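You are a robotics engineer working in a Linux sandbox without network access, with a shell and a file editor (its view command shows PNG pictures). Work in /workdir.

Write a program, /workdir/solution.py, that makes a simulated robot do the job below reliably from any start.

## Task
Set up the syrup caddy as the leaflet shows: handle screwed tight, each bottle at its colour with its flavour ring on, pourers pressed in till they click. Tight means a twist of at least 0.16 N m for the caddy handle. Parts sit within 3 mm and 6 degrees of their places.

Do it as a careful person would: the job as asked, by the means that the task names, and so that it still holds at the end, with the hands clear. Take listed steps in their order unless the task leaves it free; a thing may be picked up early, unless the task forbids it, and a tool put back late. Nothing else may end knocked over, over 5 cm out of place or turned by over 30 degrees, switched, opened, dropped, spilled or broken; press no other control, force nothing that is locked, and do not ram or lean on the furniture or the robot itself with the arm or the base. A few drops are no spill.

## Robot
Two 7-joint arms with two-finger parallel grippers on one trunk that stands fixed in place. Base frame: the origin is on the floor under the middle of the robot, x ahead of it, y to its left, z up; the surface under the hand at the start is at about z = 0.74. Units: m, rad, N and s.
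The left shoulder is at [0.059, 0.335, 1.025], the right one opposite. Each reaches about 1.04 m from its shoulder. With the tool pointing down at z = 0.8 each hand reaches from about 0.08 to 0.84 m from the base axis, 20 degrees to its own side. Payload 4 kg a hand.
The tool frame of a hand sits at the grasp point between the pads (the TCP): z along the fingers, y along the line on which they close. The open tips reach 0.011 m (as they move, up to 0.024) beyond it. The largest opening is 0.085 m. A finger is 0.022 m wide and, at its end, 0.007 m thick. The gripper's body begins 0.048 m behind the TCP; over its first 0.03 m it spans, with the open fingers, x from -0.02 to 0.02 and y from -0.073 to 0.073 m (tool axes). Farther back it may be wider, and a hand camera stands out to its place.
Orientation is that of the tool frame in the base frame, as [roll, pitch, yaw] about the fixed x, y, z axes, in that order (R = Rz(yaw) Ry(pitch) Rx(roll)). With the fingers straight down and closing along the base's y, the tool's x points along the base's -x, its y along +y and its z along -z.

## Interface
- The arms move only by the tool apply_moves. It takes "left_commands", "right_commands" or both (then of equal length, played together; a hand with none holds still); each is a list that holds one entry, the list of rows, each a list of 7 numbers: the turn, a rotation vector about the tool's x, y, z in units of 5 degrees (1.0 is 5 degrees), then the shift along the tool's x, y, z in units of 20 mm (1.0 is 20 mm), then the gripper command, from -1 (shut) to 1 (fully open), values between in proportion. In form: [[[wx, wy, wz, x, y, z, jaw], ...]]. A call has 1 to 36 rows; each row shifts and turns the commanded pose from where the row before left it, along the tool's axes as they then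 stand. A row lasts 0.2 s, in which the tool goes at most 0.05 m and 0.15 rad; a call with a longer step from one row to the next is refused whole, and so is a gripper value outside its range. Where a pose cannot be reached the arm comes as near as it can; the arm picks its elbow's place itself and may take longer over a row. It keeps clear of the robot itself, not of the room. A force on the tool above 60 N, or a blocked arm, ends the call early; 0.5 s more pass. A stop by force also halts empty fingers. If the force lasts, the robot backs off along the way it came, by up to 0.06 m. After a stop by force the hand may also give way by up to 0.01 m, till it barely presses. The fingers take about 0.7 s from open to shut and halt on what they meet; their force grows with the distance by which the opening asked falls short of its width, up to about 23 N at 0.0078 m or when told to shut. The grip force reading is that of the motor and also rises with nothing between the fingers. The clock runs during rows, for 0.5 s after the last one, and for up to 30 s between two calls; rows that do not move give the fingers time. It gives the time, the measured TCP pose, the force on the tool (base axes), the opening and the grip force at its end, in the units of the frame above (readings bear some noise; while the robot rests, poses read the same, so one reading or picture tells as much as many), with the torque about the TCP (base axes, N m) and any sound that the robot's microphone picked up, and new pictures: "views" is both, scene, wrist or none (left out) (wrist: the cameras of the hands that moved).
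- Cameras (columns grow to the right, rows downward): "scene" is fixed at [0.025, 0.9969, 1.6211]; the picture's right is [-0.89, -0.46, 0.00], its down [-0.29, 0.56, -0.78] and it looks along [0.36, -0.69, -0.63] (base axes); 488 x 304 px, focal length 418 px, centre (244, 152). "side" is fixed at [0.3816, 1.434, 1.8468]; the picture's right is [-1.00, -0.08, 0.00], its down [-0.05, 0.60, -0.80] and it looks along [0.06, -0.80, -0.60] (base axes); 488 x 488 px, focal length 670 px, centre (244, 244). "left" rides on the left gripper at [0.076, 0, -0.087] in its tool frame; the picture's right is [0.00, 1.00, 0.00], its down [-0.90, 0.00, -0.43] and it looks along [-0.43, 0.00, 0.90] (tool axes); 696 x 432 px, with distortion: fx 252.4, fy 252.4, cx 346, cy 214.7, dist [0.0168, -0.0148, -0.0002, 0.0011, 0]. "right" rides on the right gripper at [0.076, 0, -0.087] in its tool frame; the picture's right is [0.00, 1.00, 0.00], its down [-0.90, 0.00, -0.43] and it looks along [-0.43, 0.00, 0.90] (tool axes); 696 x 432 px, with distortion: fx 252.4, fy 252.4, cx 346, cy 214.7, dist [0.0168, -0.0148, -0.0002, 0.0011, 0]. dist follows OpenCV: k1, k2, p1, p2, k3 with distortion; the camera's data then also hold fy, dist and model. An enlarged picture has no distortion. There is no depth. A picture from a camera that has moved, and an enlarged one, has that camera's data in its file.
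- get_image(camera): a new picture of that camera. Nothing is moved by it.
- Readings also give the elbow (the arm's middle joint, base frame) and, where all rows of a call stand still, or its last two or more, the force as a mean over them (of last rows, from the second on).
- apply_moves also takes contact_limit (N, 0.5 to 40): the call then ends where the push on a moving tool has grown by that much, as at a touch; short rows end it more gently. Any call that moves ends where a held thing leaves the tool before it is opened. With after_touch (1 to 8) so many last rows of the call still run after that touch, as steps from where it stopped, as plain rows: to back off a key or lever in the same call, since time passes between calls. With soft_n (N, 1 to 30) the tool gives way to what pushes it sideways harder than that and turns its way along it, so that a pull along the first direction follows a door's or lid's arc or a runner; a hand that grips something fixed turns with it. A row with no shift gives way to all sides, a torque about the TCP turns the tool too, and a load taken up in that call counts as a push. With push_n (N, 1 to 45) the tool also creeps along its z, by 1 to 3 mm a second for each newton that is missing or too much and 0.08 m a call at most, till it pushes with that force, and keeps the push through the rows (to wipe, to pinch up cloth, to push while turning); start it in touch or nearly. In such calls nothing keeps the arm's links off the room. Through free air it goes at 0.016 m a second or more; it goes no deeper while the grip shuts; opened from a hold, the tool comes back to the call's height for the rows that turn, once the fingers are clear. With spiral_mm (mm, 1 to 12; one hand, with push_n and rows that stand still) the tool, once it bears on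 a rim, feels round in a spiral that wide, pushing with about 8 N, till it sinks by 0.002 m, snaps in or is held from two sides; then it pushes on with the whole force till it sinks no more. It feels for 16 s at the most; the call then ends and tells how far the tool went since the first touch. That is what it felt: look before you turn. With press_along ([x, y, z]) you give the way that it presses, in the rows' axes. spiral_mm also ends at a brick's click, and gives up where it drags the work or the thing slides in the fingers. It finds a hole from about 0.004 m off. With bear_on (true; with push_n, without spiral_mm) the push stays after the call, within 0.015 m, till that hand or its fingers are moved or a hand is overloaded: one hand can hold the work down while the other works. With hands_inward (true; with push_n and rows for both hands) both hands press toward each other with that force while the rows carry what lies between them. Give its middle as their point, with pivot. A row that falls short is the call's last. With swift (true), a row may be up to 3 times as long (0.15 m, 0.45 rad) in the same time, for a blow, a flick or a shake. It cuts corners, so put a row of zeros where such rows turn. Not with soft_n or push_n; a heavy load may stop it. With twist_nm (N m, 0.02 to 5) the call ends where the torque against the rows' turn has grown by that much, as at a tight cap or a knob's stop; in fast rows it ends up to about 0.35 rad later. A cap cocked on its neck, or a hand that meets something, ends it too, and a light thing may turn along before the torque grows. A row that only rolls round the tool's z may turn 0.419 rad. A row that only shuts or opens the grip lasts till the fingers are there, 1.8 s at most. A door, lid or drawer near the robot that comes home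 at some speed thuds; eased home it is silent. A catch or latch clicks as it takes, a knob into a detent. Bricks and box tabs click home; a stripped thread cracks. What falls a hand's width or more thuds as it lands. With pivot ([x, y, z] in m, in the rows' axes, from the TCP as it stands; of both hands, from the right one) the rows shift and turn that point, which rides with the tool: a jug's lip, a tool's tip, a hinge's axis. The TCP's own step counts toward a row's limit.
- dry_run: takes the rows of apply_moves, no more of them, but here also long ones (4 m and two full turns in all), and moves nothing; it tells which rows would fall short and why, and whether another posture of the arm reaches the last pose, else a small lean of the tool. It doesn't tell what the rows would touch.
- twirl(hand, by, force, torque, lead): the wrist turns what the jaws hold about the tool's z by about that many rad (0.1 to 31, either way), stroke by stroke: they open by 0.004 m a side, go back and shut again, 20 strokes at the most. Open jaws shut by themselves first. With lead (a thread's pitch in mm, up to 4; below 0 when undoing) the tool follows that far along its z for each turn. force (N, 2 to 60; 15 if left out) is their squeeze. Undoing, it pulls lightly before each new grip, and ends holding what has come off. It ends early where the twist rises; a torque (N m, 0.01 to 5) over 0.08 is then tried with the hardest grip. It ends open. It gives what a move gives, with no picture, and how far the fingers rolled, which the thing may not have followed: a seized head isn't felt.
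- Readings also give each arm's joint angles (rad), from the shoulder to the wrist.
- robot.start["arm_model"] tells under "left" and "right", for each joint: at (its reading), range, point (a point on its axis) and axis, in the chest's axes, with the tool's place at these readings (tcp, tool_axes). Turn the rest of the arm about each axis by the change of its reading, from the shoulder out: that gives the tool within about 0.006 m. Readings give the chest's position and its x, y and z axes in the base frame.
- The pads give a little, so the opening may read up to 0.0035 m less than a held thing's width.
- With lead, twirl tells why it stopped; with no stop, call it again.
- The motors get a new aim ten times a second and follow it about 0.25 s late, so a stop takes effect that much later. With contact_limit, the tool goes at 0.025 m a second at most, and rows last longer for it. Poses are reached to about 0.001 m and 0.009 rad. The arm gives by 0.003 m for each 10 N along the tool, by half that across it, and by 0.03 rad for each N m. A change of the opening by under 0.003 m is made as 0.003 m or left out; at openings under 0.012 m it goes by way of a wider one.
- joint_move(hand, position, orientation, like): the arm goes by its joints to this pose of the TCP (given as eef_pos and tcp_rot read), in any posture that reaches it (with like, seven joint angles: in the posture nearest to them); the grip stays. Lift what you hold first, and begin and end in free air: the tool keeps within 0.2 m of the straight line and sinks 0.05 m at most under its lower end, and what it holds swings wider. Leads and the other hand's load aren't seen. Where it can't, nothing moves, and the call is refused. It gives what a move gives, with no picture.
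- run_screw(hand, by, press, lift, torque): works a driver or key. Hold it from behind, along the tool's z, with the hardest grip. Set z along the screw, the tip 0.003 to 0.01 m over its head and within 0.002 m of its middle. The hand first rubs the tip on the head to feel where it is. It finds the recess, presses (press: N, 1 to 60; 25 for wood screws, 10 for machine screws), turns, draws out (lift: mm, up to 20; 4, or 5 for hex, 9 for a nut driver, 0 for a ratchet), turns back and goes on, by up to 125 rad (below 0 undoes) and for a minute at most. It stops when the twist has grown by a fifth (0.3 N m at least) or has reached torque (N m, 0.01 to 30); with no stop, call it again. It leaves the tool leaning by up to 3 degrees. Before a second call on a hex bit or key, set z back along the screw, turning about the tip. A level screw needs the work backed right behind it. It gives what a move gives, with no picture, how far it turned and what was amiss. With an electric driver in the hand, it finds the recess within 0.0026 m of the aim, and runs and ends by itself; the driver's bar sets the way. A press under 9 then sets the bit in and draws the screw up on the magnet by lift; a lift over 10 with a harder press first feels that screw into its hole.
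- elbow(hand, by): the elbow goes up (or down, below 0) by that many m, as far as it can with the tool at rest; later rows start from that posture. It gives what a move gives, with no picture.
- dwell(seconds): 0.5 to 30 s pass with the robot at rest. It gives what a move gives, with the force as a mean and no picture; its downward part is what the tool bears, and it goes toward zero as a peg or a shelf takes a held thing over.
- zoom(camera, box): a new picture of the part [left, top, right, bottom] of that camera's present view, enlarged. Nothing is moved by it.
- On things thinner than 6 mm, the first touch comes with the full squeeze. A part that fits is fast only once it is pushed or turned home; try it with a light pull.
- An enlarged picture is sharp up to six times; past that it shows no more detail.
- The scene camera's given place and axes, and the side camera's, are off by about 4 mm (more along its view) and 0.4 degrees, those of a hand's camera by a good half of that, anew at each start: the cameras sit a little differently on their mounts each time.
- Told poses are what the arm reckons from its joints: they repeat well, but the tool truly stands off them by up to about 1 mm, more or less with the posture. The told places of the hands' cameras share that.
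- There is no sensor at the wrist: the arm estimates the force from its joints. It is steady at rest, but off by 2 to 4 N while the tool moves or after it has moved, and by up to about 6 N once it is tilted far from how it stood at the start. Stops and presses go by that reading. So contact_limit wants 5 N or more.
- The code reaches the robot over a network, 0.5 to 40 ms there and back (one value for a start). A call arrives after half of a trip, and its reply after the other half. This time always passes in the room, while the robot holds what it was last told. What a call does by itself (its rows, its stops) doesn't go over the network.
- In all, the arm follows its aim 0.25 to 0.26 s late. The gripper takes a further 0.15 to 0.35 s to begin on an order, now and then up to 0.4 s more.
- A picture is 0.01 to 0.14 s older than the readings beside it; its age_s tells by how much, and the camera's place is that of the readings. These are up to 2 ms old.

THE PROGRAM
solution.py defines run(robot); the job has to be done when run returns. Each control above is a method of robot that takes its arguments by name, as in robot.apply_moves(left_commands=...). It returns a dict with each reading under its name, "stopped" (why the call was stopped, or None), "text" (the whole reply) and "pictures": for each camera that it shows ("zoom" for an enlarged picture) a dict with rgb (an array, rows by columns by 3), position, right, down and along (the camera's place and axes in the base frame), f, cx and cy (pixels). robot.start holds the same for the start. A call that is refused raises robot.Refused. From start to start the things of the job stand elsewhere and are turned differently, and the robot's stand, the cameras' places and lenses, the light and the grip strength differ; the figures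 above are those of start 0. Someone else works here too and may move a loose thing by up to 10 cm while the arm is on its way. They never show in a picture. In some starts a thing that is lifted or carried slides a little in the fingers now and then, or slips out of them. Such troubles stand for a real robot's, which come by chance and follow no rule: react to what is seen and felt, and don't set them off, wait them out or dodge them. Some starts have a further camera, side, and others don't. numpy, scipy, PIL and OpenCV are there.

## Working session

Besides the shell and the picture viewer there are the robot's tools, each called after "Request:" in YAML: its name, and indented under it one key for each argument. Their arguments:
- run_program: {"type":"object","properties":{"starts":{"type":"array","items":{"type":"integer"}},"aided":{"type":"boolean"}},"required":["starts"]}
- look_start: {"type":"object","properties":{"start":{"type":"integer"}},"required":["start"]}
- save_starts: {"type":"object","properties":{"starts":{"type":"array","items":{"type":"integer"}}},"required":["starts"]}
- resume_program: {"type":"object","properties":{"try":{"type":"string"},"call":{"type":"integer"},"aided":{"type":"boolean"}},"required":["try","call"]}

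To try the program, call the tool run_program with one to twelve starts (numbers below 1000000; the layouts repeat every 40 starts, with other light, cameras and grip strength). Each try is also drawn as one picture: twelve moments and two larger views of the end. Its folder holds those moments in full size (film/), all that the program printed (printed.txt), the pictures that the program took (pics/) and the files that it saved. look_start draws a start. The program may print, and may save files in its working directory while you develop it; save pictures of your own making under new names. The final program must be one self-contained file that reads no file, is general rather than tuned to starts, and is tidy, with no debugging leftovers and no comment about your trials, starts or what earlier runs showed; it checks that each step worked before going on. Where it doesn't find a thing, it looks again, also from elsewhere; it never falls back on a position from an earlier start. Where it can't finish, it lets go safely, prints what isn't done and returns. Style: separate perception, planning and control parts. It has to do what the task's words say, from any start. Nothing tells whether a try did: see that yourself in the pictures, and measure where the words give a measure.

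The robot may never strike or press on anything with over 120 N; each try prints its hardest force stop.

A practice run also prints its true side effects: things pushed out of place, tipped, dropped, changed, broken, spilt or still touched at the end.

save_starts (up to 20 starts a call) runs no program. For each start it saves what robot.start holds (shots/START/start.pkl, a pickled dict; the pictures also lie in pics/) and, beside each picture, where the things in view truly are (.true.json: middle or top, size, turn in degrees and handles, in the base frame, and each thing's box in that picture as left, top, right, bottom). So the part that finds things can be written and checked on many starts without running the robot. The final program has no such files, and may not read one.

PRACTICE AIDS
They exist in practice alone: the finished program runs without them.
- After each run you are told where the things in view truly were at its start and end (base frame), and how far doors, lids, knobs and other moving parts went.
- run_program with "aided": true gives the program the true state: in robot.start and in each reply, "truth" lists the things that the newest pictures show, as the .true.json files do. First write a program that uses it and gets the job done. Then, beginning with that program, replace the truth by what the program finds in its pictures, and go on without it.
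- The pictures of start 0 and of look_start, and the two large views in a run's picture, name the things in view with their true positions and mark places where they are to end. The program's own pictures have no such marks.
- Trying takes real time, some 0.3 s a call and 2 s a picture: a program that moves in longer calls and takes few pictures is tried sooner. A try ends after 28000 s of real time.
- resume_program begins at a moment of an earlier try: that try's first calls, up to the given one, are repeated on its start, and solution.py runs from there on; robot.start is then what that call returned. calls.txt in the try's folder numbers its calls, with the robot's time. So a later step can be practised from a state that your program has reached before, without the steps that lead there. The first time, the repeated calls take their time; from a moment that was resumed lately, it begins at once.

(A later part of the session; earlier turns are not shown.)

Request:
run_program:
  starts: [24,70,109,112,82,91,89,88,108,17,23,38]
  aided: true

```text
start 24: the program ran to its end; ended at 1338 s after 536 calls; force stops 0; side effects: none; picture: runs/029_start24/film.png
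truly, at the start (base frame, m): grape syrup bottle middle [0.77, 0.131, 0.798], turned 179.0 degrees; grape flavour ring middle [0.595, -0.231, 0.758], turned -86.0 degrees; mint syrup bottle middle [0.607, 0.482, 0.762], turned 175.0 degrees; mint flavour ring middle [0.665, -0.438, 0.747], turned -163.0 degrees; lemon syrup bottle middle [0.718, 0.368, 0.809], turned -93.0 degrees; lemon flavour ring middle [0.655, -0.21, 0.758], turned -56.0 degrees; cherry syrup bottle middle [0.465, 0.242, 0.762], turned 86.0 degrees; cherry flavour ring middle [0.609, -0.314, 0.758], turned 111.0 degrees; caddy handle middle [0.656, 0.305, 0.831], turned -93.0 degrees; pourer middle [0.748, -0.163, 0.787], turned 112.0 degrees; pourer middle [0.831, -0.266, 0.776], turned 92.0 degrees; pourer middle [0.693, -0.411, 0.751], turned 158.0 degrees; pourer middle [0.782, -0.41, 0.776], turned -142.0 degrees; pourer board middle [0.668, -0.254, 0.754], turned -86.0 degrees; syrup caddy middle [0.63, 0.0, 0.762], turned -90.0 degrees; bottle board middle [0.656, 0.305, 0.752], turned -93.0 degrees
truly, at the end (base frame, m): grape syrup bottle middle [0.638, 0.095, 0.818], turned -88.0 degrees; grape flavour ring middle [0.638, 0.095, 0.85], turned 37.0 degrees; mint syrup bottle middle [0.637, 0.039, 0.818], turned 40.0 degrees; mint flavour ring middle [0.637, 0.039, 0.85], turned -95.0 degrees; lemon syrup bottle middle [0.637, -0.04, 0.818], turned -144.0 degrees; lemon flavour ring middle [0.637, -0.04, 0.85], turned -34.0 degrees; cherry syrup bottle middle [0.637, -0.095, 0.818], turned -126.0 degrees; cherry flavour ring middle [0.637, -0.095, 0.85], turned -9.0 degrees; caddy handle middle [0.637, 0.0, 0.84], turned -141.0 degrees; pourer middle [0.637, 0.039, 0.895],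 turned -89.0 degrees; pourer middle [0.638, 0.095, 0.895], turned -91.0 degrees; pourer middle [0.637, -0.095, 0.895], turned -89.0 degrees; pourer middle [0.637, -0.04, 0.895], turned -93.0 degrees; cocktail napkin middle [0.455, 0.648, 0.755], its own corners [[0.432, 0.67, 0.744], [0.421, 0.77, 0.741], [0.444, 0.586, 0.773], [0.537, 0.602, 0.74]], 32% lying open; bottle board middle [0.656, 0.305, 0.752], turned -93.0 degrees; pourer board middle [0.668, -0.254, 0.754], turned -86.0 degrees
Setback: the grape bottle is no longer where it was
The caddy is set up.

start 70: the program ran to its end; ended at 1185 s after 512 calls; force stops 0; side effects: none; picture: runs/029_start70/film.png
truly, at the start (base frame, m): grape syrup bottle middle [0.687, 0.14, 0.798], turned -176.0 degrees; grape flavour ring middle [0.526, -0.202, 0.758], turned 93.0 degrees; mint syrup bottle middle [0.577, 0.4, 0.809], turned 118.0 degrees; mint flavour ring middle [0.593, -0.347, 0.747], turned -87.0 degrees; lemon syrup bottle middle [0.665, 0.391, 0.809], turned -97.0 degrees; lemon flavour ring middle [0.603, -0.137, 0.758], turned -90.0 degrees; cherry syrup bottle middle [0.41, 0.263, 0.762], turned -99.0 degrees; cherry flavour ring middle [0.539, -0.272, 0.758], turned -29.0 degrees; caddy handle middle [0.6, 0.332, 0.831], turned -97.0 degrees; pourer middle [0.641, -0.053, 0.75], turned -10.0 degrees; pourer middle [0.68, -0.191, 0.788], turned -90.0 degrees; pourer middle [0.762, -0.255, 0.776], turned -168.0 degrees; pourer middle [0.645, -0.349, 0.776], turned -179.0 degrees; pourer board middle [0.625, -0.218, 0.754], turned -90.0 degrees; bottle board middle [0.6, 0.332, 0.752], turned -97.0 degrees; syrup caddy middle [0.58, 0.05, 0.762], turned -90.0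 degrees
truly, at the end (base frame, m): grape syrup bottle middle [0.587, 0.147, 0.818], turned 154.0 degrees; grape flavour ring middle [0.587, 0.147, 0.85], turned 96.0 degrees; mint syrup bottle middle [0.586, 0.091, 0.818], turned 128.0 degrees; mint flavour ring middle [0.586, 0.09, 0.85], turned 155.0 degrees; lemon syrup bottle middle [0.586, 0.011, 0.818], turned -146.0 degrees; lemon flavour ring middle [0.586, 0.01, 0.85], turned -57.0 degrees; cherry syrup bottle middle [0.587, -0.045, 0.818], turned 174.0 degrees; cherry flavour ring middle [0.587, -0.045, 0.85], turned -31.0 degrees; caddy handle middle [0.587, 0.051, 0.84], turned -146.0 degrees; pourer middle [0.587, -0.045, 0.895], turned -91.0 degrees; pourer middle [0.586, 0.011, 0.895], turned -89.0 degrees; pourer middle [0.587, 0.147, 0.895], turned -91.0 degrees; pourer middle [0.586, 0.091, 0.895], turned -90.0 degrees; bottle board middle [0.6, 0.332, 0.752], turned -97.0 degrees; pourer board middle [0.624, -0.218, 0.754], turned -90.0 degrees; cocktail napkin middle [0.405, 0.698, 0.755], its own corners [[0.382, 0.72, 0.744], [0.371, 0.82, 0.741], [0.394, 0.636, 0.773], [0.487, 0.652, 0.74]], 32% lying open
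The caddy is set up.

start 109: the program ran to its end; ended at 1286 s after 568 calls; force stops 0; side effects: none; picture: runs/029_start109/film.png
truly, at the start (base frame, m): grape syrup bottle middle [0.625, 0.187, 0.762], turned 1.0 degrees; grape flavour ring middle [0.526, -0.148, 0.758], turned 142.0 degrees; mint syrup bottle middle [0.388, 0.405, 0.762], turned -86.0 degrees; mint flavour ring middle [0.563, -0.245, 0.758], turned -87.0 degrees; lemon syrup bottle middle [0.626, 0.447, 0.809], turned -87.0 degrees; lemon flavour ring middle [0.554, -0.083, 0.758], turned -87.0 degrees; cherry syrup bottle middle [0.409, 0.275, 0.762], turned 94.0 degrees; cherry flavour ring middle [0.478, -0.227, 0.756], turned 30.0 degrees; caddy handle middle [0.571, 0.378, 0.831], turned -87.0 degrees; pourer middle [0.688, -0.071, 0.776], turned -18.0 degrees; pourer middle [0.634, -0.133, 0.788], turned -87.0 degrees; pourer middle [0.734, -0.184, 0.751], turned -29.0 degrees; pourer middle [0.605, -0.328, 0.776], turned 22.0 degrees; bottle board middle [0.571, 0.378, 0.752], turned -87.0 degrees; syrup caddy middle [0.53, 0.1, 0.762], turned -90.0 degrees; pourer board middle [0.581, -0.163, 0.754], turned -87.0 degrees
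truly, at the end (base frame, m): grape syrup bottle middle [0.535, 0.197, 0.818], turned 123.0 degrees; grape flavour ring middle [0.535, 0.197, 0.85], turned -147.0 degrees; mint syrup bottle middle [0.536, 0.141, 0.818], turned -49.0 degrees; mint flavour ring middle [0.536, 0.141, 0.85], turned -51.0 degrees; lemon syrup bottle middle [0.536, 0.06, 0.818], turned -139.0 degrees; lemon flavour ring middle [0.536, 0.06, 0.85], turned -65.0 degrees; cherry syrup bottle middle [0.536, 0.005, 0.818], turned 40.0 degrees; cherry flavour ring middle [0.537, 0.005, 0.85], turned -33.0 degrees; caddy handle middle [0.536, 0.101, 0.84], turned -86.0 degrees; pourer middle [0.535, 0.197, 0.895], turned -88.0 degrees; pourer middle [0.536, 0.06, 0.895], turned -90.0 degrees; pourer middle [0.536, 0.005, 0.895], turned -92.0 degrees; pourer middle [0.536, 0.141, 0.895], turned -90.0 degrees; bottle board middle [0.571, 0.378, 0.752], turned -87.0 degrees; pourer board middle [0.581, -0.163, 0.754], turned -87.0 degrees; syrup caddy middle [0.529, 0.101, 0.762], turned -90.0 degrees
The caddy is set up.

start 112: the program ran to its end; ended at 1518 s after 609 calls; force stops 0; side effects: none; picture: runs/029_start112/film.png
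truly, at the start (base frame, m): grape syrup bottle middle [0.784, 0.119, 0.762], turned 17.0 degrees; grape flavour ring middle [0.545, -0.252, 0.747], turned -112.0 degrees; mint syrup bottle middle [0.576, 0.404, 0.798], turned -78.0 degrees; mint flavour ring middle [0.677, -0.437, 0.747], turned 56.0 degrees; lemon syrup bottle middle [0.704, 0.355, 0.809], turned -84.0 degrees; lemon flavour ring middle [0.641, -0.198, 0.758], turned -86.0 degrees; cherry syrup bottle middle [0.576, 0.179, 0.809], turned -47.0 degrees; cherry flavour ring middle [0.55, -0.35, 0.747], turned -126.0 degrees; caddy handle middle [0.653, 0.283, 0.831], turned -84.0 degrees; pourer middle [0.724, -0.103, 0.755], turned -171.0 degrees; pourer middle [0.738, -0.23, 0.787], turned -26.0 degrees; pourer middle [0.782, -0.303, 0.776], turned 161.0 degrees; pourer middle [0.765, -0.375, 0.787], turned 148.0 degrees; pourer board middle [0.668, -0.277, 0.754], turned -86.0 degrees; syrup caddy middle [0.63, 0.0, 0.762], turned -90.0 degrees; bottle board middle [0.653, 0.283, 0.752], turned -84.0 degrees
truly, at the end (base frame, m): grape syrup bottle middle [0.637, 0.097, 0.818], turned 55.0 degrees; grape flavour ring middle [0.637, 0.096, 0.85], turned -61.0 degrees; mint syrup bottle middle [0.638, 0.041, 0.818], turned -137.0 degrees; mint flavour ring middle [0.638, 0.041, 0.85], turned 107.0 degrees; lemon syrup bottle middle [0.637, -0.04, 0.818], turned -144.0 degrees; lemon flavour ring middle [0.637, -0.04, 0.85], turned -59.0 degrees; cherry syrup bottle middle [0.637, -0.095, 0.818], turned -47.0 degrees; cherry flavour ring middle [0.637, -0.095, 0.85], turned -92.0 degrees; caddy handle middle [0.637, 0.001, 0.84], turned -134.0 degrees; pourer middle [0.714, -0.043, 0.755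], turned 147.0 degrees; pourer middle [0.638, 0.041, 0.895], turned -89.0 degrees; pourer middle [0.637, 0.097, 0.895], turned -89.0 degrees; pourer middle [0.637, -0.04, 0.895], turned -91.0 degrees; syrup caddy middle [0.63, 0.001, 0.762], turned -90.0 degrees; syrup caddy leaflet middle [0.95, -0.027, 0.873], turned -86.0 degrees; pourer board middle [0.668, -0.277, 0.754], turned -86.0 degrees
Setback: no grasp was found for the pourer 4
Setback: no grasp was found for the pourer 4
Setback: no grasp was found for the pourer 4
Setback: no grasp was found for the pourer 4
Setback: no grasp was found for the pourer 4
Setback: no grasp was found for the pourer 4
Setback: no grasp was found for the pourer 4
Setback: no grasp was found for the pourer 4
Setback: no grasp was found for the pourer 4
Setback: no grasp was found for the pourer 4
Setback: no grasp was found for the pourer 4
Setback: no grasp was found for the pourer 4
Setback: no grasp was found for the pourer 4
ABORT

start 82: the program ran to its end; ended at 1307 s after 571 calls; force stops 0; side effects: none; picture: runs/029_start82/film.png
truly, at the start (base frame, m): grape syrup bottle middle [0.632, 0.206, 0.762], turned 4.0 degrees; grape flavour ring middle [0.505, -0.141, 0.758], turned -88.0 degrees; mint syrup bottle middle [0.377, 0.518, 0.762], turned 52.0 degrees; mint flavour ring middle [0.533, -0.292, 0.753], turned -127.0 degrees; lemon syrup bottle middle [0.602, 0.446, 0.809], turned -84.0 degrees; lemon flavour ring middle [0.553, -0.085, 0.758], turned -88.0 degrees; cherry syrup bottle middle [0.385, 0.277, 0.762], turned 94.0 degrees; cherry flavour ring middle [0.507, -0.195, 0.758], turned -88.0 degrees; caddy handle middle [0.552, 0.374, 0.831], turned -84.0 degrees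; pourer middle [0.63, -0.083, 0.788], turned -88.0 degrees; pourer middle [0.757, -0.199, 0.755], turned 106.0 degrees; pourer middle [0.718, -0.229, 0.776], turned 144.0 degrees; pourer middle [0.684, -0.323, 0.776], turned 29.0 degrees; syrup caddy middle [0.53, 0.1, 0.762], turned -90.0 degrees; pourer board middle [0.578, -0.166, 0.754], turned -88.0 degrees; bottle board middle [0.552, 0.374, 0.752], turned -84.0 degrees
truly, at the end (base frame, m): grape syrup bottle middle [0.536, 0.199, 0.818], turned -171.0 degrees; grape flavour ring middle [0.536, 0.199, 0.85], turned 31.0 degrees; mint syrup bottle middle [0.536, 0.142, 0.818], turned 78.0 degrees; mint flavour ring middle [0.536, 0.142, 0.85], turned -127.0 degrees; lemon syrup bottle middle [0.535, 0.062, 0.818], turned -130.0 degrees; lemon flavour ring middle [0.535, 0.062, 0.85], turned -57.0 degrees; cherry syrup bottle middle [0.536, 0.006, 0.818], turned 112.0 degrees; cherry flavour ring middle [0.536, 0.007, 0.85], turned -11.0 degrees; caddy handle middle [0.536, 0.102, 0.84], turned -141.0 degrees; pourer middle [0.536, 0.142, 0.895], turned -88.0 degrees; pourer middle [0.536, 0.006, 0.895], turned -90.0 degrees; pourer middle [0.536, 0.199, 0.895], turned -90.0 degrees; pourer middle [0.535, 0.062, 0.895], turned -91.0 degrees; bottle board middle [0.552, 0.374, 0.752], turned -84.0 degrees; pourer board middle [0.577, -0.166, 0.754], turned -88.0 degrees; syrup caddy middle [0.529, 0.102, 0.762], turned -90.0 degrees
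The caddy is set up.

start 91: the program ran to its end; ended at 1378 s after 598 calls; force stops 0; side effects: none; picture: runs/029_start91/film.png
truly, at the start (base frame, m): grape syrup bottle middle [0.691, 0.033, 0.762], turned -175.0 degrees; grape flavour ring middle [0.553, -0.291, 0.758], turned -90.0 degrees; mint syrup bottle middle [0.607, 0.387, 0.762], turned 180.0 degrees; mint flavour ring middle [0.598, -0.462, 0.747], turned -147.0 degrees; lemon syrup bottle middle [0.685, 0.274, 0.809], turned -89.0 degrees; lemon flavour ring middle [0.573, -0.227, 0.758], turned -30.0 degrees; cherry syrup bottle middle [0.453, 0.153, 0.798], turned -46.0 degrees; cherry flavour ring middle [0.532, -0.382, 0.758], turned 121.0 degrees; caddy handle middle [0.628, 0.207, 0.831], turned -89.0 degrees; pourer middle [0.723, -0.232, 0.787], turned 79.0 degrees; pourer middle [0.788, -0.252, 0.754], turned -59.0 degrees; pourer middle [0.751, -0.31, 0.75], turned -100.0 degrees; pourer middle [0.739, -0.403, 0.776], turned 78.0 degrees; pourer board middle [0.625, -0.318, 0.754], turned -90.0 degrees; syrup caddy middle [0.58, -0.05, 0.762], turned -90.0 degrees; bottle board middle [0.628, 0.207, 0.752], turned -89.0 degrees
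truly, at the end (base frame, m): grape syrup bottle middle [0.589, 0.045, 0.818], turned -50.0 degrees; grape flavour ring middle [0.589, 0.045, 0.85], turned -42.0 degrees; mint syrup bottle middle [0.588, -0.011, 0.818], turned -174.0 degrees; mint flavour ring middle [0.589, -0.011, 0.85], turned -145.0 degrees; lemon syrup bottle middle [0.588, -0.091, 0.818], turned -130.0 degrees; lemon flavour ring middle [0.588, -0.091, 0.85], turned -60.0 degrees; cherry syrup bottle middle [0.587, -0.146, 0.818], turned -11.0 degrees; cherry flavour ring middle [0.588, -0.146, 0.85], turned -135.0 degrees; caddy handle middle [0.588, -0.05, 0.84], turned -126.0 degrees; pourer middle [0.588, -0.011, 0.895], turned -91.0 degrees; pourer middle [0.587, -0.146, 0.895], turned -91.0 degrees; pourer middle [0.589, 0.045, 0.895], turned -90.0 degrees; pourer middle [0.588, -0.091, 0.895], turned -91.0 degrees; cocktail napkin middle [0.405, 0.598, 0.755], its own corners [[0.382, 0.62, 0.744], [0.371, 0.72, 0.741], [0.394, 0.536, 0.773], [0.487, 0.552, 0.74]], 32% lying open; pourer board middle [0.625, -0.318, 0.754], turned -90.0 degrees; checked tea towel middle [0.567, 0.6, 0.759], its own corners [[0.654, 0.566, 0.75], [0.58, 0.641, 0.741], [0.474, 0.682, 0.741], [0.584, 0.534, 0.782]], 20% lying open
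Setback: the mint bottle slipped out of the fingers
Setback: the arm did not arrive: stopped (right hand): the held thing left the tool; the commanded pose is now the measured one
The caddy is set up.

start 89: the program ran to its end; ended at 1211 s after 522 calls; force stops 0; side effects: none; picture: runs/029_start89/film.png
truly, at the start (base frame, m): grape syrup bottle middle [0.725, 0.246, 0.775], turned 54.0 degrees; grape flavour ring middle [0.532, -0.197, 0.758], turned -89.0 degrees; mint syrup bottle middle [0.574, 0.499, 0.762], turned -11.0 degrees; mint flavour ring middle [0.598, -0.383, 0.747], turned 1.0 degrees; lemon syrup bottle middle [0.629, 0.372, 0.809], turned -101.0 degrees; lemon flavour ring middle [0.58, -0.142, 0.758], turned -89.0 degrees; cherry syrup bottle middle [0.468, 0.245, 0.809], turned 130.0 degrees; cherry flavour ring middle [0.533, -0.251, 0.758], turned -89.0 degrees; caddy handle middle [0.56, 0.317, 0.831], turned -101.0 degrees; pourer middle [0.672, -0.097, 0.776], turned 171.0 degrees; pourer middle [0.659, -0.194, 0.788], turned -89.0 degrees; pourer middle [0.662, -0.272, 0.787], turned -142.0 degrees; pourer middle [0.717, -0.312, 0.776], turned 170.0 degrees; pourer board middle [0.604, -0.222, 0.754], turned -89.0 degrees; syrup caddy middle [0.53, 0.05, 0.762], turned -90.0 degrees; bottle board middle [0.56, 0.317, 0.752], turned -101.0 degrees
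truly, at the end (base frame, m): grape syrup bottle middle [0.536, 0.145, 0.818], turned 115.0 degrees; grape flavour ring middle [0.536, 0.146, 0.85], turned -119.0 degrees; mint syrup bottle middle [0.536, 0.09, 0.818], turned 0.0 degrees; mint flavour ring middle [0.536, 0.09, 0.85], turned 0.0 degrees; lemon syrup bottle middle [0.536, 0.01, 0.818], turned -130.0 degrees; lemon flavour ring middle [0.536, 0.01, 0.85], turned -76.0 degrees; cherry syrup bottle middle [0.537, -0.045, 0.818], turned 144.0 degrees; cherry flavour ring middle [0.537, -0.045, 0.85], turned -83.0 degrees; caddy handle middle [0.537, 0.05, 0.84], turned -150.0 degrees; pourer middle [0.536, 0.145, 0.895], turned -91.0 degrees; pourer middle [0.536, 0.09, 0.895], turned -89.0 degrees; pourer middle [0.536, 0.01, 0.895], turned -90.0 degrees; pourer middle [0.537, -0.045, 0.895], turned -88.0 degrees; bottle board middle [0.56, 0.317, 0.752], turned -101.0 degrees; pourer board middle [0.603, -0.222, 0.754], turned -89.0 degrees; cocktail napkin middle [0.355, 0.698, 0.755], its own corners [[0.332, 0.72, 0.744], [0.321, 0.82, 0.741], [0.344, 0.636, 0.773], [0.437, 0.652, 0.74]], 32% lying open
The caddy is set up.

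start 88: the program ran to its end; ended at 1168 s after 470 calls; force stops 0; side effects: none; picture: runs/029_start88/film.png
truly, at the start (base frame, m): grape syrup bottle middle [0.732, 0.216, 0.798], turned 36.0 degrees; grape flavour ring middle [0.576, -0.206, 0.755], turned -94.0 degrees; mint syrup bottle middle [0.581, 0.365, 0.809], turned -19.0 degrees; mint flavour ring middle [0.692, -0.29, 0.758], turned -172.0 degrees; lemon syrup bottle middle [0.705, 0.411, 0.809], turned -89.0 degrees; lemon flavour ring middle [0.682, -0.166, 0.758], turned 92.0 degrees; cherry syrup bottle middle [0.524, 0.195, 0.798], turned -14.0 degrees; cherry flavour ring middle [0.585, -0.275, 0.756], turned 110.0 degrees; caddy handle middle [0.648, 0.345, 0.831], turned -89.0 degrees; pourer middle [0.817, -0.13, 0.761], turned -143.0 degrees; pourer middle [0.738, -0.193, 0.788], turned -84.0 degrees; pourer middle [0.812, -0.239, 0.776], turned -37.0 degrees; pourer middle [0.787, -0.33, 0.776], turned -149.0 degrees; pourer board middle [0.686, -0.226, 0.754], turned -84.0 degrees; syrup caddy middle [0.63, 0.05, 0.762], turned -90.0 degrees; bottle board middle [0.648, 0.345, 0.752], turned -89.0 degrees
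truly, at the end (base frame, m): grape syrup bottle middle [0.639, 0.145, 0.818], turned 49.0 degrees; grape flavour ring middle [0.639, 0.145, 0.85], turned -48.0 degrees; mint syrup bottle middle [0.638, 0.09, 0.818], turned -47.0 degrees; mint flavour ring middle [0.638, 0.09, 0.85], turned 156.0 degrees; lemon syrup bottle middle [0.637, 0.01, 0.818], turned -163.0 degrees; lemon flavour ring middle [0.637, 0.01, 0.85], turned 73.0 degrees; cherry syrup bottle middle [0.637, -0.047, 0.818], turned -79.0 degrees; cherry flavour ring middle [0.637, -0.047, 0.85], turned 165.0 degrees; caddy handle middle [0.638, 0.05, 0.84], turned -90.0 degrees; pourer middle [0.637, -0.047, 0.895], turned -90.0 degrees; pourer middle [0.638, 0.09, 0.895], turned -90.0 degrees; pourer middle [0.639, 0.145, 0.895], turned -89.0 degrees; pourer middle [0.637, 0.01, 0.895], turned -88.0 degrees; bottle board middle [0.648, 0.345, 0.752], turned -89.0 degrees; cocktail napkin middle [0.455, 0.698, 0.755], its own corners [[0.432, 0.72, 0.744], [0.421, 0.82, 0.741], [0.444, 0.636, 0.773], [0.537, 0.652, 0.74]], 32% lying open
Setback: the cherry ring is no longer where it was
The caddy is set up.

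start 108: the program ran to its end; ended at 1310 s after 557 calls; force stops 0; side effects: none; picture: runs/029_start108/film.png
truly, at the start (base frame, m): grape syrup bottle middle [0.722, 0.273, 0.809], turned 144.0 degrees; grape flavour ring middle [0.539, -0.149, 0.747], turned -59.0 degrees; mint syrup bottle middle [0.61, 0.523, 0.798], turned 102.0 degrees; mint flavour ring middle [0.638, -0.307, 0.747], turned 90.0 degrees; lemon syrup bottle middle [0.733, 0.434, 0.809], turned -90.0 degrees; lemon flavour ring middle [0.663, -0.069, 0.758], turned -67.0 degrees; cherry syrup bottle middle [0.515, 0.349, 0.798], turned 157.0 degrees; cherry flavour ring middle [0.603, -0.195, 0.758], turned -90.0 degrees; caddy handle middle [0.675, 0.368, 0.831], turned -90.0 degrees; pourer middle [0.819, -0.075, 0.755], turned 89.0 degrees; pourer middle [0.73, -0.141, 0.788], turned -90.0 degrees; pourer middle [0.835, -0.163, 0.755], turned 101.0 degrees; pourer middle [0.765, -0.255, 0.787], turned -49.0 degrees; pourer board middle [0.675, -0.168, 0.754], turned -90.0 degrees; syrup caddy middle [0.63, 0.1, 0.762], turned -90.0 degrees; bottle board middle [0.675, 0.368, 0.752], turned -90.0 degrees
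truly, at the end (base frame, m): grape syrup bottle middle [0.638, 0.196, 0.818], turned -5.0 degrees; grape flavour ring middle [0.638, 0.196, 0.85], turned -118.0 degrees; mint syrup bottle middle [0.638, 0.14, 0.818], turned 147.0 degrees; mint flavour ring middle [0.638, 0.14, 0.85], turned 82.0 degrees; lemon syrup bottle middle [0.637, 0.06, 0.818], turned -91.0 degrees; lemon flavour ring middle [0.637, 0.06, 0.85], turned -38.0 degrees; cherry syrup bottle middle [0.638, 0.003, 0.818], turned -10.0 degrees; cherry flavour ring middle [0.638, 0.003, 0.85], turned 102.0 degrees; caddy handle middle [0.638, 0.1, 0.84], turned -89.0 degrees; pourer middle [0.638, 0.196, 0.895], turned -90.0 degrees; pourer middle [0.638, 0.14, 0.895], turned -90.0 degrees; pourer middle [0.638, 0.003, 0.895], turned -90.0 degrees; pourer middle [0.637, 0.06, 0.895], turned -90.0 degrees; bottle board middle [0.675, 0.368, 0.752], turned -90.0 degrees
The caddy is set up.

start 17: the program ran to its end; ended at 1125 s after 469 calls; force stops 0; side effects: none; picture: runs/029_start17/film.png
truly, at the start (base frame, m): grape syrup bottle middle [0.619, 0.252, 0.809], turned -57.0 degrees; grape flavour ring middle [0.48, -0.236, 0.758], turned -86.0 degrees; mint syrup bottle middle [0.515, 0.392, 0.809], turned -86.0 degrees; mint flavour ring middle [0.538, -0.34, 0.758], turned -86.0 degrees; lemon syrup bottle middle [0.609, 0.365, 0.809], turned -95.0 degrees; lemon flavour ring middle [0.526, -0.178, 0.758], turned -86.0 degrees; cherry syrup bottle middle [0.482, 0.235, 0.809], turned 91.0 degrees; cherry flavour ring middle [0.484, -0.29, 0.758], turned -86.0 degrees; caddy handle middle [0.545, 0.305, 0.831], turned -95.0 degrees; pourer middle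 [0.654, -0.131, 0.776], turned 7.0 degrees; pourer middle [0.669, -0.234, 0.776], turned 140.0 degrees; pourer middle [0.732, -0.323, 0.776], turned 72.0 degrees; pourer middle [0.608, -0.419, 0.776], turned -59.0 degrees; bottle board middle [0.545, 0.305, 0.752], turned -95.0 degrees; syrup caddy middle [0.53, 0.0, 0.762], turned -90.0 degrees; pourer board middle [0.554, -0.258, 0.754], turned -86.0 degrees
truly, at the end (base frame, m): grape syrup bottle middle [0.538, 0.096, 0.818], turned -62.0 degrees; grape flavour ring middle [0.538, 0.096, 0.85], turned -107.0 degrees; mint syrup bottle middle [0.538, 0.04, 0.818], turned -133.0 degrees; mint flavour ring middle [0.538, 0.04, 0.85], turned -51.0 degrees; lemon syrup bottle middle [0.538, -0.04, 0.818], turned -134.0 degrees; lemon flavour ring middle [0.537, -0.04, 0.85], turned -44.0 degrees; cherry syrup bottle middle [0.537, -0.096, 0.818], turned 60.0 degrees; cherry flavour ring middle [0.537, -0.096, 0.85], turned -85.0 degrees; caddy handle middle [0.538, 0.0, 0.84], turned -138.0 degrees; pourer middle [0.538, -0.04, 0.895], turned -92.0 degrees; pourer middle [0.538, 0.096, 0.895], turned -89.0 degrees; pourer middle [0.537, -0.096, 0.895], turned -92.0 degrees; pourer middle [0.538, 0.04, 0.895], turned -89.0 degrees; bottle board middle [0.545, 0.305, 0.752], turned -95.0 degrees; pourer board middle [0.554, -0.258, 0.754], turned -86.0 degrees; cocktail napkin middle [0.355, 0.648, 0.755], its own corners [[0.332, 0.67, 0.744], [0.321, 0.77, 0.741], [0.344, 0.586, 0.773], [0.437, 0.602, 0.74]], 32% lying open
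The caddy is set up.

start 23: the program ran to its end; ended at 1195 s after 511 calls; force stops 0; side effects: none; picture: runs/029_start23/film.png
truly, at the start (base frame, m): grape syrup bottle middle [0.64, 0.269, 0.809], turned 19.0 degrees; grape flavour ring middle [0.426, -0.124, 0.747], turned 121.0 degrees; mint syrup bottle middle [0.524, 0.553, 0.762], turned -3.0 degrees; mint flavour ring middle [0.536, -0.327, 0.747], turned 115.0 degrees; lemon syrup bottle middle [0.639, 0.439, 0.809], turned -93.0 degrees; lemon flavour ring middle [0.566, -0.08, 0.758], turned -93.0 degrees; cherry syrup bottle middle [0.39, 0.31, 0.762], turned 86.0 degrees; cherry flavour ring middle [0.51, -0.185, 0.758], turned -93.0 degrees; caddy handle middle [0.578, 0.376, 0.831], turned -93.0 degrees; pourer middle [0.624, -0.073, 0.787], turned 111.0 degrees; pourer middle [0.64, -0.138, 0.788], turned -93.0 degrees; pourer middle [0.675, -0.188, 0.787], turned -87.0 degrees; pourer middle [0.623, -0.279, 0.776], turned 50.0 degrees; syrup caddy middle [0.53, 0.1, 0.762], turned -90.0 degrees; bottle board middle [0.578, 0.376, 0.752], turned -93.0 degrees; pourer board middle [0.583, -0.162, 0.754], turned -93.0 degrees
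truly, at the end (base frame, m): grape syrup bottle middle [0.537, 0.197, 0.818], turned -4.0 degrees; grape flavour ring middle [0.537, 0.197, 0.85], turned -175.0 degrees; mint syrup bottle middle [0.537, 0.141, 0.818], turned 170.0 degrees; mint flavour ring middle [0.536, 0.141, 0.85], turned 102.0 degrees; lemon syrup bottle middle [0.537, 0.062, 0.818], turned -82.0 degrees; lemon flavour ring middle [0.537, 0.062, 0.85], turned -45.0 degrees; cherry syrup bottle middle [0.537, 0.005, 0.818], turned 65.0 degrees; cherry flavour ring middle [0.536, 0.005, 0.85], turned -103.0 degrees; caddy handle middle [0.537, 0.101, 0.84], turned -152.0 degrees; pourer middle [0.537, 0.062, 0.895], turned -90.0 degrees; pourer middle [0.537, 0.197, 0.895], turned -88.0 degrees; pourer middle [0.537, 0.005, 0.895], turned -91.0 degrees; pourer middle [0.537, 0.141, 0.895], turned -90.0 degrees; bottle board middle [0.578, 0.376, 0.752], turned -93.0 degrees; pourer board middle [0.583, -0.162, 0.754], turned -93.0 degrees; syrup caddy middle [0.53, 0.101, 0.762], turned -90.0 degrees
Setback: the mint bottle slipped out of the fingers
The caddy is set up.

start 38: the program ran to its end; ended at 1268 s after 491 calls; force stops 0; side effects: none; picture: runs/029_start38/film.png
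truly, at the start (base frame, m): grape syrup bottle middle [0.746, 0.21, 0.809], turned -86.0 degrees; grape flavour ring middle [0.564, -0.221, 0.758], turned 20.0 degrees; mint syrup bottle middle [0.6, 0.4, 0.798], turned -127.0 degrees; mint flavour ring middle [0.659, -0.416, 0.747], turned -1.0 degrees; lemon syrup bottle middle [0.738, 0.341, 0.809], turned -86.0 degrees; lemon flavour ring middle [0.632, -0.211, 0.758], turned 20.0 degrees; cherry syrup bottle middle [0.534, 0.231, 0.798], turned -98.0 degrees; cherry flavour ring middle [0.586, -0.283, 0.758], turned -94.0 degrees; caddy handle middle [0.684, 0.272, 0.831], turned -86.0 degrees; pourer middle [0.76, -0.191, 0.787], turned 136.0 degrees; pourer middle [0.716, -0.238, 0.788], turned -94.0 degrees; pourer middle [0.809, -0.276, 0.776], turned 35.0 degrees; pourer middle [0.819, -0.333, 0.776], turned -171.0 degrees; bottle board middle [0.684, 0.272, 0.752], turned -86.0 degrees; syrup caddy middle [0.63, 0.0, 0.762], turned -90.0 degrees; pourer board middle [0.659, -0.261, 0.754], turned -94.0 degrees
truly, at the end (base frame, m): grape syrup bottle middle [0.639, 0.099, 0.818], turned 92.0 degrees; grape flavour ring middle [0.639, 0.099, 0.85], turned -111.0 degrees; mint syrup bottle middle [0.639, 0.043, 0.818], turned 176.0 degrees; mint flavour ring middle [0.639, 0.043, 0.85], turned -122.0 degrees; lemon syrup bottle middle [0.639, -0.036, 0.818], turned -154.0 degrees; lemon flavour ring middle [0.639, -0.036, 0.85], turned 50.0 degrees; cherry syrup bottle middle [0.638, -0.093, 0.818], turned -152.0 degrees; cherry flavour ring middle [0.638, -0.093, 0.85], turned -106.0 degrees; caddy handle middle [0.639, 0.004, 0.84], turned -92.0 degrees; pourer middle [0.639, -0.036, 0.895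], turned -92.0 degrees; pourer middle [0.639, 0.043, 0.895], turned -91.0 degrees; pourer middle [0.639, 0.099, 0.895], turned -90.0 degrees; pourer middle [0.638, -0.093, 0.895], turned -90.0 degrees; cocktail napkin middle [0.455, 0.648, 0.755], its own corners [[0.432, 0.67, 0.744], [0.421, 0.77, 0.741], [0.444, 0.586, 0.773], [0.537, 0.602, 0.74]], 32% lying open; pourer board middle [0.66, -0.261, 0.754], turned -94.0 degrees; bottle board middle [0.684, 0.272, 0.752], turned -86.0 degrees
The caddy is set up.
```

```bash
cd /workdir; grep -n "pourer\|TROUBLE\|MOVED" runs/029_start112/log.txt | grep -v "_leads\|fit_held" | cut -c1-190 | head -48; sed -n '/=== off/,/=== handle/p' runs/029_start70/log.txt | cut -c1-190
```

```text
21:    pourer board board/woo m0.84 [ 0.6702 -0.2793  0.7397] t0 h4
32:    pourer 1 pourer/bla m0.77 [ 0.7667 -0.3767  0.7879] t1 h2 ERR[ 1.7 -1.7  0.9] t0 y238
33:    pourer 2 pourer/bla m0.76 [ 0.7405 -0.232   0.787 ] t4 h-1 ERR[ 2.5 -2.  -0. ] t4 y64
34:    pourer 3 pourer/bla m0.65 [ 0.7839 -0.3045  0.7769] t1 h-6 ERR[ 1.9 -1.5  0.9] t0 y251
35:    pourer 4 pourer/bla m0.64 [ 0.7283 -0.1044  0.7535] t89 h99 ERR[ 2.3 -1.4 -1.5] t90 y-81 (39.1s)
271: 845.0 #325  > _advance =================== pourer mint
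272: 867.1 #329   = _close_look pourer 2 pourer/bla m0.93 [ 0.739  -0.2308  0.7875] t0 h44 ERR[ 1.  -0.8  0.5] t4 y64 
274: 867.1 #329   > pick pourer 2
275: 871.2 #332    = followed pourer/bla m0.73 [ 0.7396 -0.2317  0.7875] t0 h44 ERR[ 1.6 -1.7  0.5] t4 y64 d[ 0.5 -0.9  0. ] 
294: 908.3 #353  > _advance =================== pourer mint
295: 920.7 #358   = _close_look pourer 2 pourer/bla m0.95 [0.6378 0.0393 0.8972] t0 h19 ERR[ 0.8 -0.7  2.2] t0 y20 (1.1s)
296: 920.7 #358   > _finish_pourer pourer 2 -19.7
298: 930.1 #362    = followed pourer/bla m0.86 [0.6392 0.0398 0.8967] t0 h20 ERR[ 2.2 -0.2  1.7] t0 y20 d[ 1.2  1.8 -0.1] 
300: 932.4 #364    = followed pourer/bla m0.84 [0.6392 0.0396 0.8965] t1 h20 ERR[ 2.2 -0.4  1.5] t0 y20 d[-0.1 -0.2 -0.2] 
303: 941.7 #371  > _advance =================== pourer mint
304: 959.0 #376   = _close_look pourer 2 pourer/bla m0.95 [0.6382 0.0414 0.8949] t0 h1 ERR[ 0.2  0.4 -0.1] t0 y1 (1.1s)
305: 959.0 #376  > _advance =================== pourer lemon
306: 996.6 #381   = _close_look pourer 1 pourer/bla m0.95 [ 0.7663 -0.3753  0.7876] t0 h-121 ERR[ 1.3 -0.3  0.6] t0 y238 
308: 996.6 #381   > pick pourer 1
309:1005.6 #384    = followed pourer/bla m0.91 [ 0.7644 -0.3772  0.7876] t0 h-122 ERR[-0.6 -2.2  0.6] t0 y238 d[-2.  -1.8  0.1] 
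325:1038.9 #401  > _advance =================== pourer lemon
326:1048.5 #406   = _close_look pourer 1 pourer/bla m0.94 [ 0.6376 -0.0402  0.8965] t0 h-2 ERR[ 0.6 -0.2  1.5] t0 y-1 
327:1048.5 #406  > _advance =================== pourer grape
329:1074.5 #411   = _close_look pourer 3 pourer/bla m0.96 [ 0.7833 -0.3032  0.7765] t0 h-109 ERR[ 1.3 -0.2  0.5] t0 y251 
331:1074.5 #411   > pick pourer 3
332:1084.0 #414    = followed pourer/bla m0.93 [ 0.7818 -0.3047  0.7766] t0 h-109 ERR[-0.2 -1.7  0.6] t0 y251 d[-1.6 -1.4  0.1] 
349:1119.7 #434  > _advance =================== pourer grape
350:1131.3 #439   = _close_look pourer 3 pourer/bla m0.96 [0.6378 0.0957 0.8972] t0 h-0 ERR[ 0.8 -1.3  2.2] t0 y1 (1.1s)
351:1131.3 #439  > _advance =================== pourer cherry
353:1143.5 #444   = _close_look pourer 4 pourer/bla m0.79 [ 0.727  -0.1041  0.7566] t90 h98 ERR[ 1.  -1.1  1.6] t90 y-81 (1.1s)
355:1143.5 #444   > pick pourer 4
356:1147.8 #447    = followed pourer/bla m0.87 [ 0.7279 -0.1044  0.7566] t90 h99 ERR[ 1.9 -1.4  1.6] t90 y-81 d[ 0.9 -0.3 -0.1] 
358:1149.6 #449    = followed pourer/bla m0.89 [ 0.7277 -0.1041  0.7565] t90 h99 ERR[ 1.7 -1.1  1.5] t90 y-81 d[-0.2  0.3 -0.1] 
390:1215.3 #485  > _advance =================== pourer cherry
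392:1224.7 #491   = refound pourer/bla m0.02 [ 0.6556 -0.0907  0.9042] t2 h-111 ERR[ 18.6 -50.7   9.2] t0 y-1 
393:1224.7 #491   = _close_look pourer 4 pourer/bla m0.02 [ 0.6556 -0.0907  0.9042] t2 h-111 ERR[ 18.6 -50.7   9.2] t0 y-1 
398:1237.3 #499   = refound pourer/bla m0.02 [ 0.638  -0.0965  0.9003] t2 h-112 ERR[  1.  -56.5   5.3] t0 y-1 
399:1237.3 #499   = _close_look pourer 4 pourer/bla m0.02 [ 0.638  -0.0965  0.9003] t2 h-112 ERR[  1.  -56.5   5.3] t0 y-1 
410:1308.3 #536   = _close_look pourer 4 pourer/bla m0.88 [ 0.7147 -0.0443  0.7559] t91 h57 ERR[ 0.7 -1.3  0.9] t90 y237 (1.7s)
413:1308.3 #536   !! TROUBLE in _advance no grasp was found for the pourer 4
418:1313.5 #537  > _advance =================== pourer cherry
419:1329.5 #541   = _close_look pourer 4 pourer/bla m0.87 [ 0.7146 -0.044   0.7563] t90 h56 ERR[ 0.6 -1.   1.3] t90 y237 (1.3s)
422:1329.5 #541   !! TROUBLE in _advance no grasp was found for the pourer 4
427:1334.6 #542  > _advance =================== pourer cherry
428:1339.8 #546   = _close_look pourer 4 pourer/bla m0.84 [ 0.7154 -0.0444  0.7551] t91 h57 ERR[ 1.4 -1.4  0.1] t90 y237 (1.6s)
431:1339.8 #546   !! TROUBLE in _advance no grasp was found for the pourer 4
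436:1345.4 #547  > _advance =================== pourer cherry
437:1350.6 #551   = _close_look pourer 4 pourer/bla m0.86 [ 0.715  -0.0441  0.7554] t91 h56 ERR[ 1.  -1.1  0.4] t90 y237 (1.4s)
  91.5 #26   > _move_off =================== off pourer 3
  98.6 #30    = _close_look pourer 3 pourer/bla m0.44 [ 0.6407 -0.0539  0.7492] t113 h87 ERR[-0.3 -0.9 -0.8] t114 y80 
  98.6 #30    = transfer right h0.004 at [ 0.639 -0.086  0.785] lean 7 cam+0.1 out [0.    0.    0.035] -> TABLE [0.372 0.05  0.755] (2.2s)
  98.6 #30    > pick pourer 3
 105.6 #33     = followed pourer/bla m0.40 [ 0.6395 -0.0525  0.7491] t113 h86 ERR[-1.5  0.5 -0.9] t114 y80 d[-1.4  1.4 -0.1] 
 108.5 #35     . apply r {'contact_limit': 7} [ 0.6372 -0.0839  0.7845] F [-0.2, -1.8, -0.3] Tz 0.12 w 0.0273 0.0 
 111.1 #38     = fit_held pourer/bla m0.71 [ 0.6382 -0.0516  0.7829] t113 h87 ERR[-1.8  0.4 -1.1] t115 y80 d[-0.1  0.   0.6] 0.1deg 
 111.1 #38    > put 
 111.1 #38     = placing right h0.004 at [0.38  0.049 0.776] lean 30 cam+0.5 out [0.    0.    0.022] 
 112.3 #39     = route 2 legs 
 117.4 #42     = fit_held pourer/bla m0.66 [0.3372 0.0501 0.7765] t90 h180 ERR[-0.8 -1.9 -0.5] t91 y177 d[-1.   0.3 -0. ] 0.6deg 
 118.6 #43     . apply r {'contact_limit': 9} [0.3784 0.0484 0.79  ] F [-0.4, -2.1, -0.1] Tz -0.03 w 0.0133 26.5 
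 118.6 #44     = fit_held pourer/bla m0.70 [0.3369 0.051  0.7626] t96 h179 ERR[ 0.9 -1.  -6.4] t91 y177 d[-1.8  0.4  1.2] 6.0deg 
 119.9 #45     . apply r {'contact_limit': 7} [0.3808 0.047  0.7838] F [-0.6, -1.9, 0.2] Tz -0.02 w 0.0133 27.1 
 120.6 #46     . apply r {'contact_limit': 7} [0.38   0.0484 0.7838] F [0.2, -2.0, 0.2] Tz -0.02 w 0.0133 26.9 
 121.3 #47     . apply r {'contact_limit': 7} [0.3806 0.0469 0.7835] F [-0.1, -1.9, -0.1] Tz 0.04 w 0.0133 26.4 
 122.0 #48     . apply r {'contact_limit': 7} [0.38   0.0484 0.7837] F [-0.2, -2.0, -0.4] Tz 0.02 w 0.0133 26.2 
 124.8 #49     . apply r {'contact_limit': 7} [0.3804 0.0483 0.7689] F [0.1, -2.6, 1.4] Tz -0.08 w 0.0133 27.3 stopped in row 11 (right hand): touch
 124.8 #49     = _lower -8.6 mm 
 126.8 #51   > _move_off =================== off pourer 3
 135.2 #56    = _close_look pourer 3 pourer/bla m0.82 [0.3264 0.0509 0.7487] t114 h180 ERR[ 0.4 -1.1 -1.3] t114 y175 
 135.2 #56   > _advance =================== handle None
```

View /workdir/runs/029_start112/film.png

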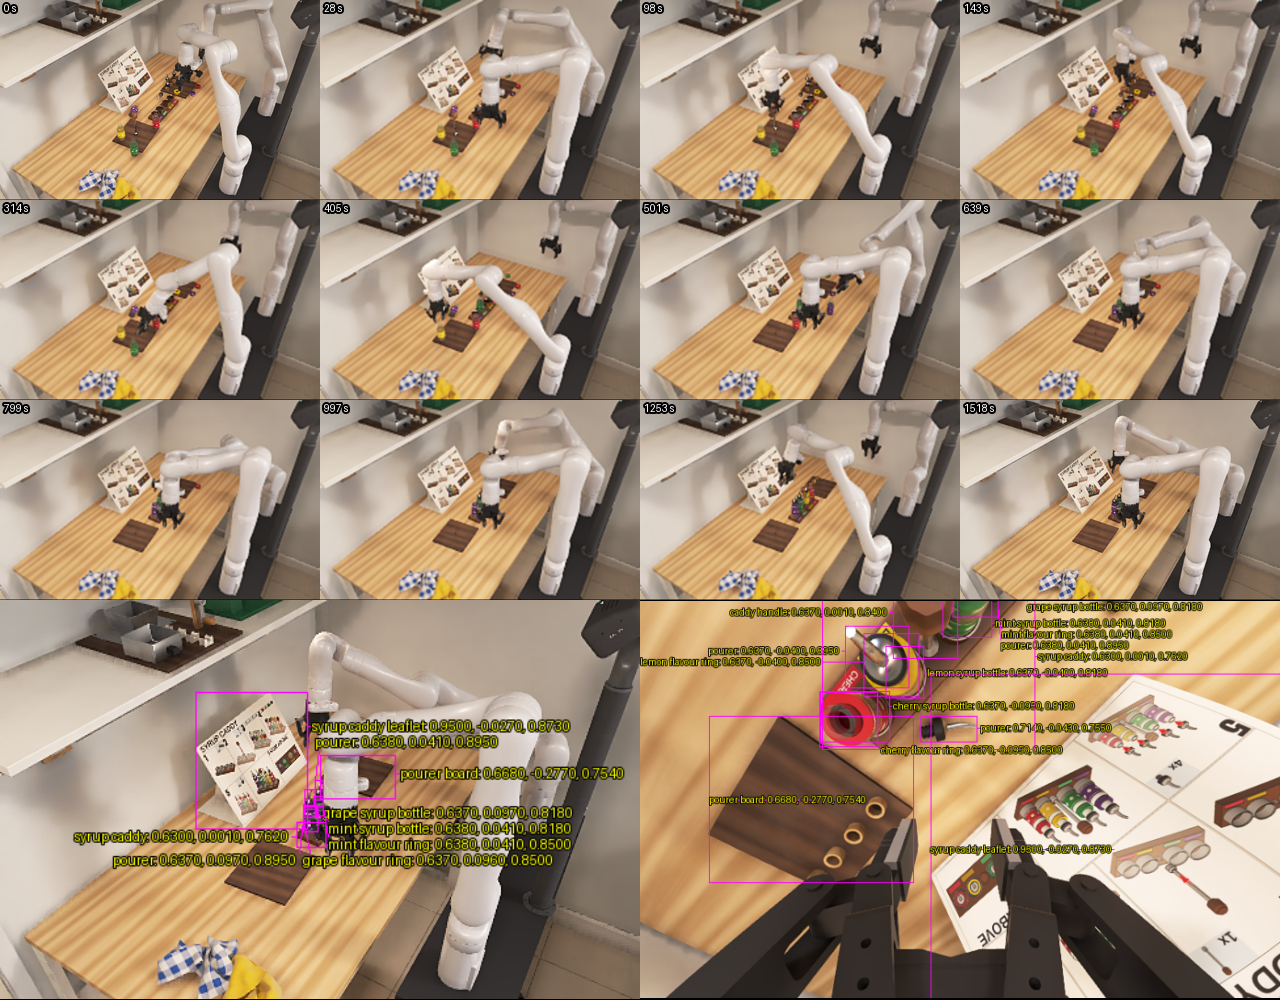

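```bash
cd /workdir; sed -n '354,392p' runs/029_start112/log.txt | cut -c1-230; ls runs/029_start112/fits | grep held | tail -7
```

```text
1143.5 #444   = transfer right h0.022 at [ 0.729 -0.118  0.774] lean 0 cam-0.0 out [ 0.015 -0.015  0.057] -> caddy [ 0.638 -0.097  0.861] (1.3s)
1143.5 #444   > pick pourer 4
1147.8 #447    = followed pourer/bla m0.87 [ 0.7279 -0.1044  0.7566] t90 h99 ERR[ 1.9 -1.4  1.6] t90 y-81 d[ 0.9 -0.3 -0.1] 
1149.6 #448    . apply r {'contact_limit': 9} [ 0.7292 -0.1184  0.8137] F [1.1, -0.6, 1.6] Tz 0.12 w 0.0416 0.0 
1149.6 #449    = followed pourer/bla m0.89 [ 0.7277 -0.1041  0.7565] t90 h99 ERR[ 1.7 -1.1  1.5] t90 y-81 d[-0.2  0.3 -0.1] 
1152.6 #451    . apply r {'contact_limit': 7} [ 0.7295 -0.1178  0.7736] F [-0.7, -0.2, 2.5] Tz 0.1 w 0.0416 0.0 
1155.6 #454    = fit_held pourer/bla m0.87 [ 0.7285 -0.1042  0.7962] t90 h98 ERR[ 1.5 -1.2  1.2] t90 y-81 d[0.1 0.9 0.4] 0.9deg 
1155.6 #454   > put 
1155.6 #454    = placing right h0.022 at [ 0.636 -0.115  0.883] lean 89 cam+1.0 out [0.    0.    0.039] 
1157.3 #455    = route 3 legs 
1164.9 #459    = fit_held pourer/bla m0.88 [ 0.6384 -0.0973  0.9367] t0 h-111 ERR[ 1.4 -0.3 -0.3] t0 y245 d[ 0.8  0.5 -0.1] 0.8deg (1.0s)
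1164.9 #460    = followed caddy/lab m0.63 [ 0.6347 -0.0024  0.7638] t0 h-1 ERR[ 4.7 -2.4  1.8] t0 y0 d[ 4.2 -0.8 -0. ] 
1167.2 #461    . apply r {'contact_limit': 9} [ 0.6383 -0.1154  0.9133] F [-0.4, -0.7, 3.8] Tz 0.21 w 0.0296 25.1 
1167.2 #462    = fit_held pourer/bla m0.89 [ 0.6406 -0.0984  0.9278] t1 h-112 ERR[ 1.6 -0.4 -0.2] t0 y245 d[-0.3  0.2 -0.5] 1.1deg (1.1s)
1167.2 #463    = followed caddy/lab m0.50 [ 0.6389 -0.0024  0.7638] t0 h-0 ERR[ 8.9 -2.4  1.8] t0 y0 d[4.2 0.2 0. ] 
1169.5 #464    . apply r {'contact_limit': 7} [ 0.644  -0.115   0.9051] F [-1.4, 0.0, 4.9] Tz 0.02 w 0.0296 25.4 
1171.9 #465    . apply r {'contact_limit': 7} [ 0.6444 -0.1152  0.897 ] F [-0.1, -1.4, 4.4] Tz 0.27 w 0.0296 25.0 stopped in row 9 (right hand): touch
1173.3 #466    . apply r {'contact_limit': 7} [ 0.6443 -0.115   0.897 ] F [0.9, 0.0, 4.4] Tz 0.3 w 0.0296 24.9 stopped in row 4 (right hand): touch
1173.3 #466    = _lower 14.5 mm 
1190.4 #467    . apply r {'push_n': 9, 'spiral_mm': 4} [ 0.6443 -0.1148  0.8968] F [-0.8, -1.9, 12.1] Tz 0.02 w 0.0296 25.1 the right tool went since the first touch: [-0.0003, 0.0003, -0.0001]
1191.9 #468    . apply r {'contact_limit': 7} [ 0.644  -0.1154  0.897 ] F [1.7, -0.3, 3.4] Tz 0.29 w 0.0296 24.3 stopped in row 5 (right hand): touch
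1191.9 #468    = _lower 14.5 mm 
1192.8 #470    = fit_held pourer/bla m0.87 [ 0.6454 -0.0985  0.9273] t0 h-112 ERR[ 2.4 -0.5 -0.7] t0 y245 d[ 0.2 -0.  -0.2] 0.4deg (1.2s)
1192.8 #471    = followed caddy/lab m0.38 [0.6444 0.0081 0.7638] t0 h-0 ERR[14.4  8.1  1.8] t0 y0 d[ 5.5 10.5  0. ] 
1192.8 #471    = placing right h0.022 at [ 0.65  -0.104  0.882] lean 90 cam+1.0 out [0.    0.    0.039] 
1196.2 #474    = fit_held pourer/bla m0.87 [ 0.6512 -0.0873  0.9364] t0 h-111 ERR[ 1.2 -1.3 -0.6] t0 y247 d[ 0.  -0.5 -0.2] 0.2deg (1.0s)
1196.2 #475    = followed caddy/lab m0.38 [0.645  0.0027 0.7638] t0 h1 ERR[15.   2.7  1.8] t0 y0 d[ 0.6 -5.2 -0. ] 
1198.4 #476    . apply r {'contact_limit': 9} [ 0.6531 -0.1102  0.9128] F [-1.7, 0.2, 5.1] Tz 0.01 w 0.0296 25.0 
1198.4 #477    = fit_held pourer/bla m0.86 [ 0.6546 -0.0936  0.9277] t0 h-111 ERR[ 1.6 -0.6 -0.3] t0 y247 d[ 0.2  0.4 -0.1] 0.8deg (1.1s)
1198.4 #478    = followed caddy/lab m0.41 [0.6507 0.0073 0.7638] t0 h1 ERR[20.7  7.3  1.8] t0 y0 d[ 5.7  4.5 -0. ] 
1201.0 #479    . apply r {'contact_limit': 7} [ 0.6577 -0.1047  0.9051] F [-0.5, -1.3, 5.4] Tz 0.14 w 0.0296 24.9 
1204.2 #480    . apply r {'contact_limit': 7} [ 0.6579 -0.105   0.8873] F [0.2, -0.9, 6.1] Tz 0.29 w 0.0296 24.5 stopped in row 13 (right hand): touch
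1205.6 #481    . apply r {'contact_limit': 7} [ 0.6582 -0.1048  0.8875] F [0.0, -1.0, 6.5] Tz 0.28 w 0.0296 24.7 stopped in row 4 (right hand): touch
1205.6 #481    = _lower 5.5 mm 
1212.0 #482   . apply r {'contact_limit': 26} [ 0.6591 -0.1047  0.8872] F [-0.8, 0.1, 5.7] Tz 0.12 w 0.0296 24.6 stopped in row 29 (right hand): touch
1213.2 #483   . apply r  [ 0.6586 -0.1051  0.8884] F [1.9, -0.1, 6.1] Tz 0.07 w 0.0412 0.0 heard: thud
1215.3 #485  > _advance =================== pourer cherry
1216.5 #486   = route 2 legs 
1224.7 #491   = refound pourer/bla m0.02 [ 0.6556 -0.0907  0.9042] t2 h-111 ERR[ 18.6 -50.7   9.2] t0 y-1 
427_held.pkl
454_held.pkl
459_held.pkl
462_held.pkl
470_held.pkl
474_held.pkl
477_held.pkl
```

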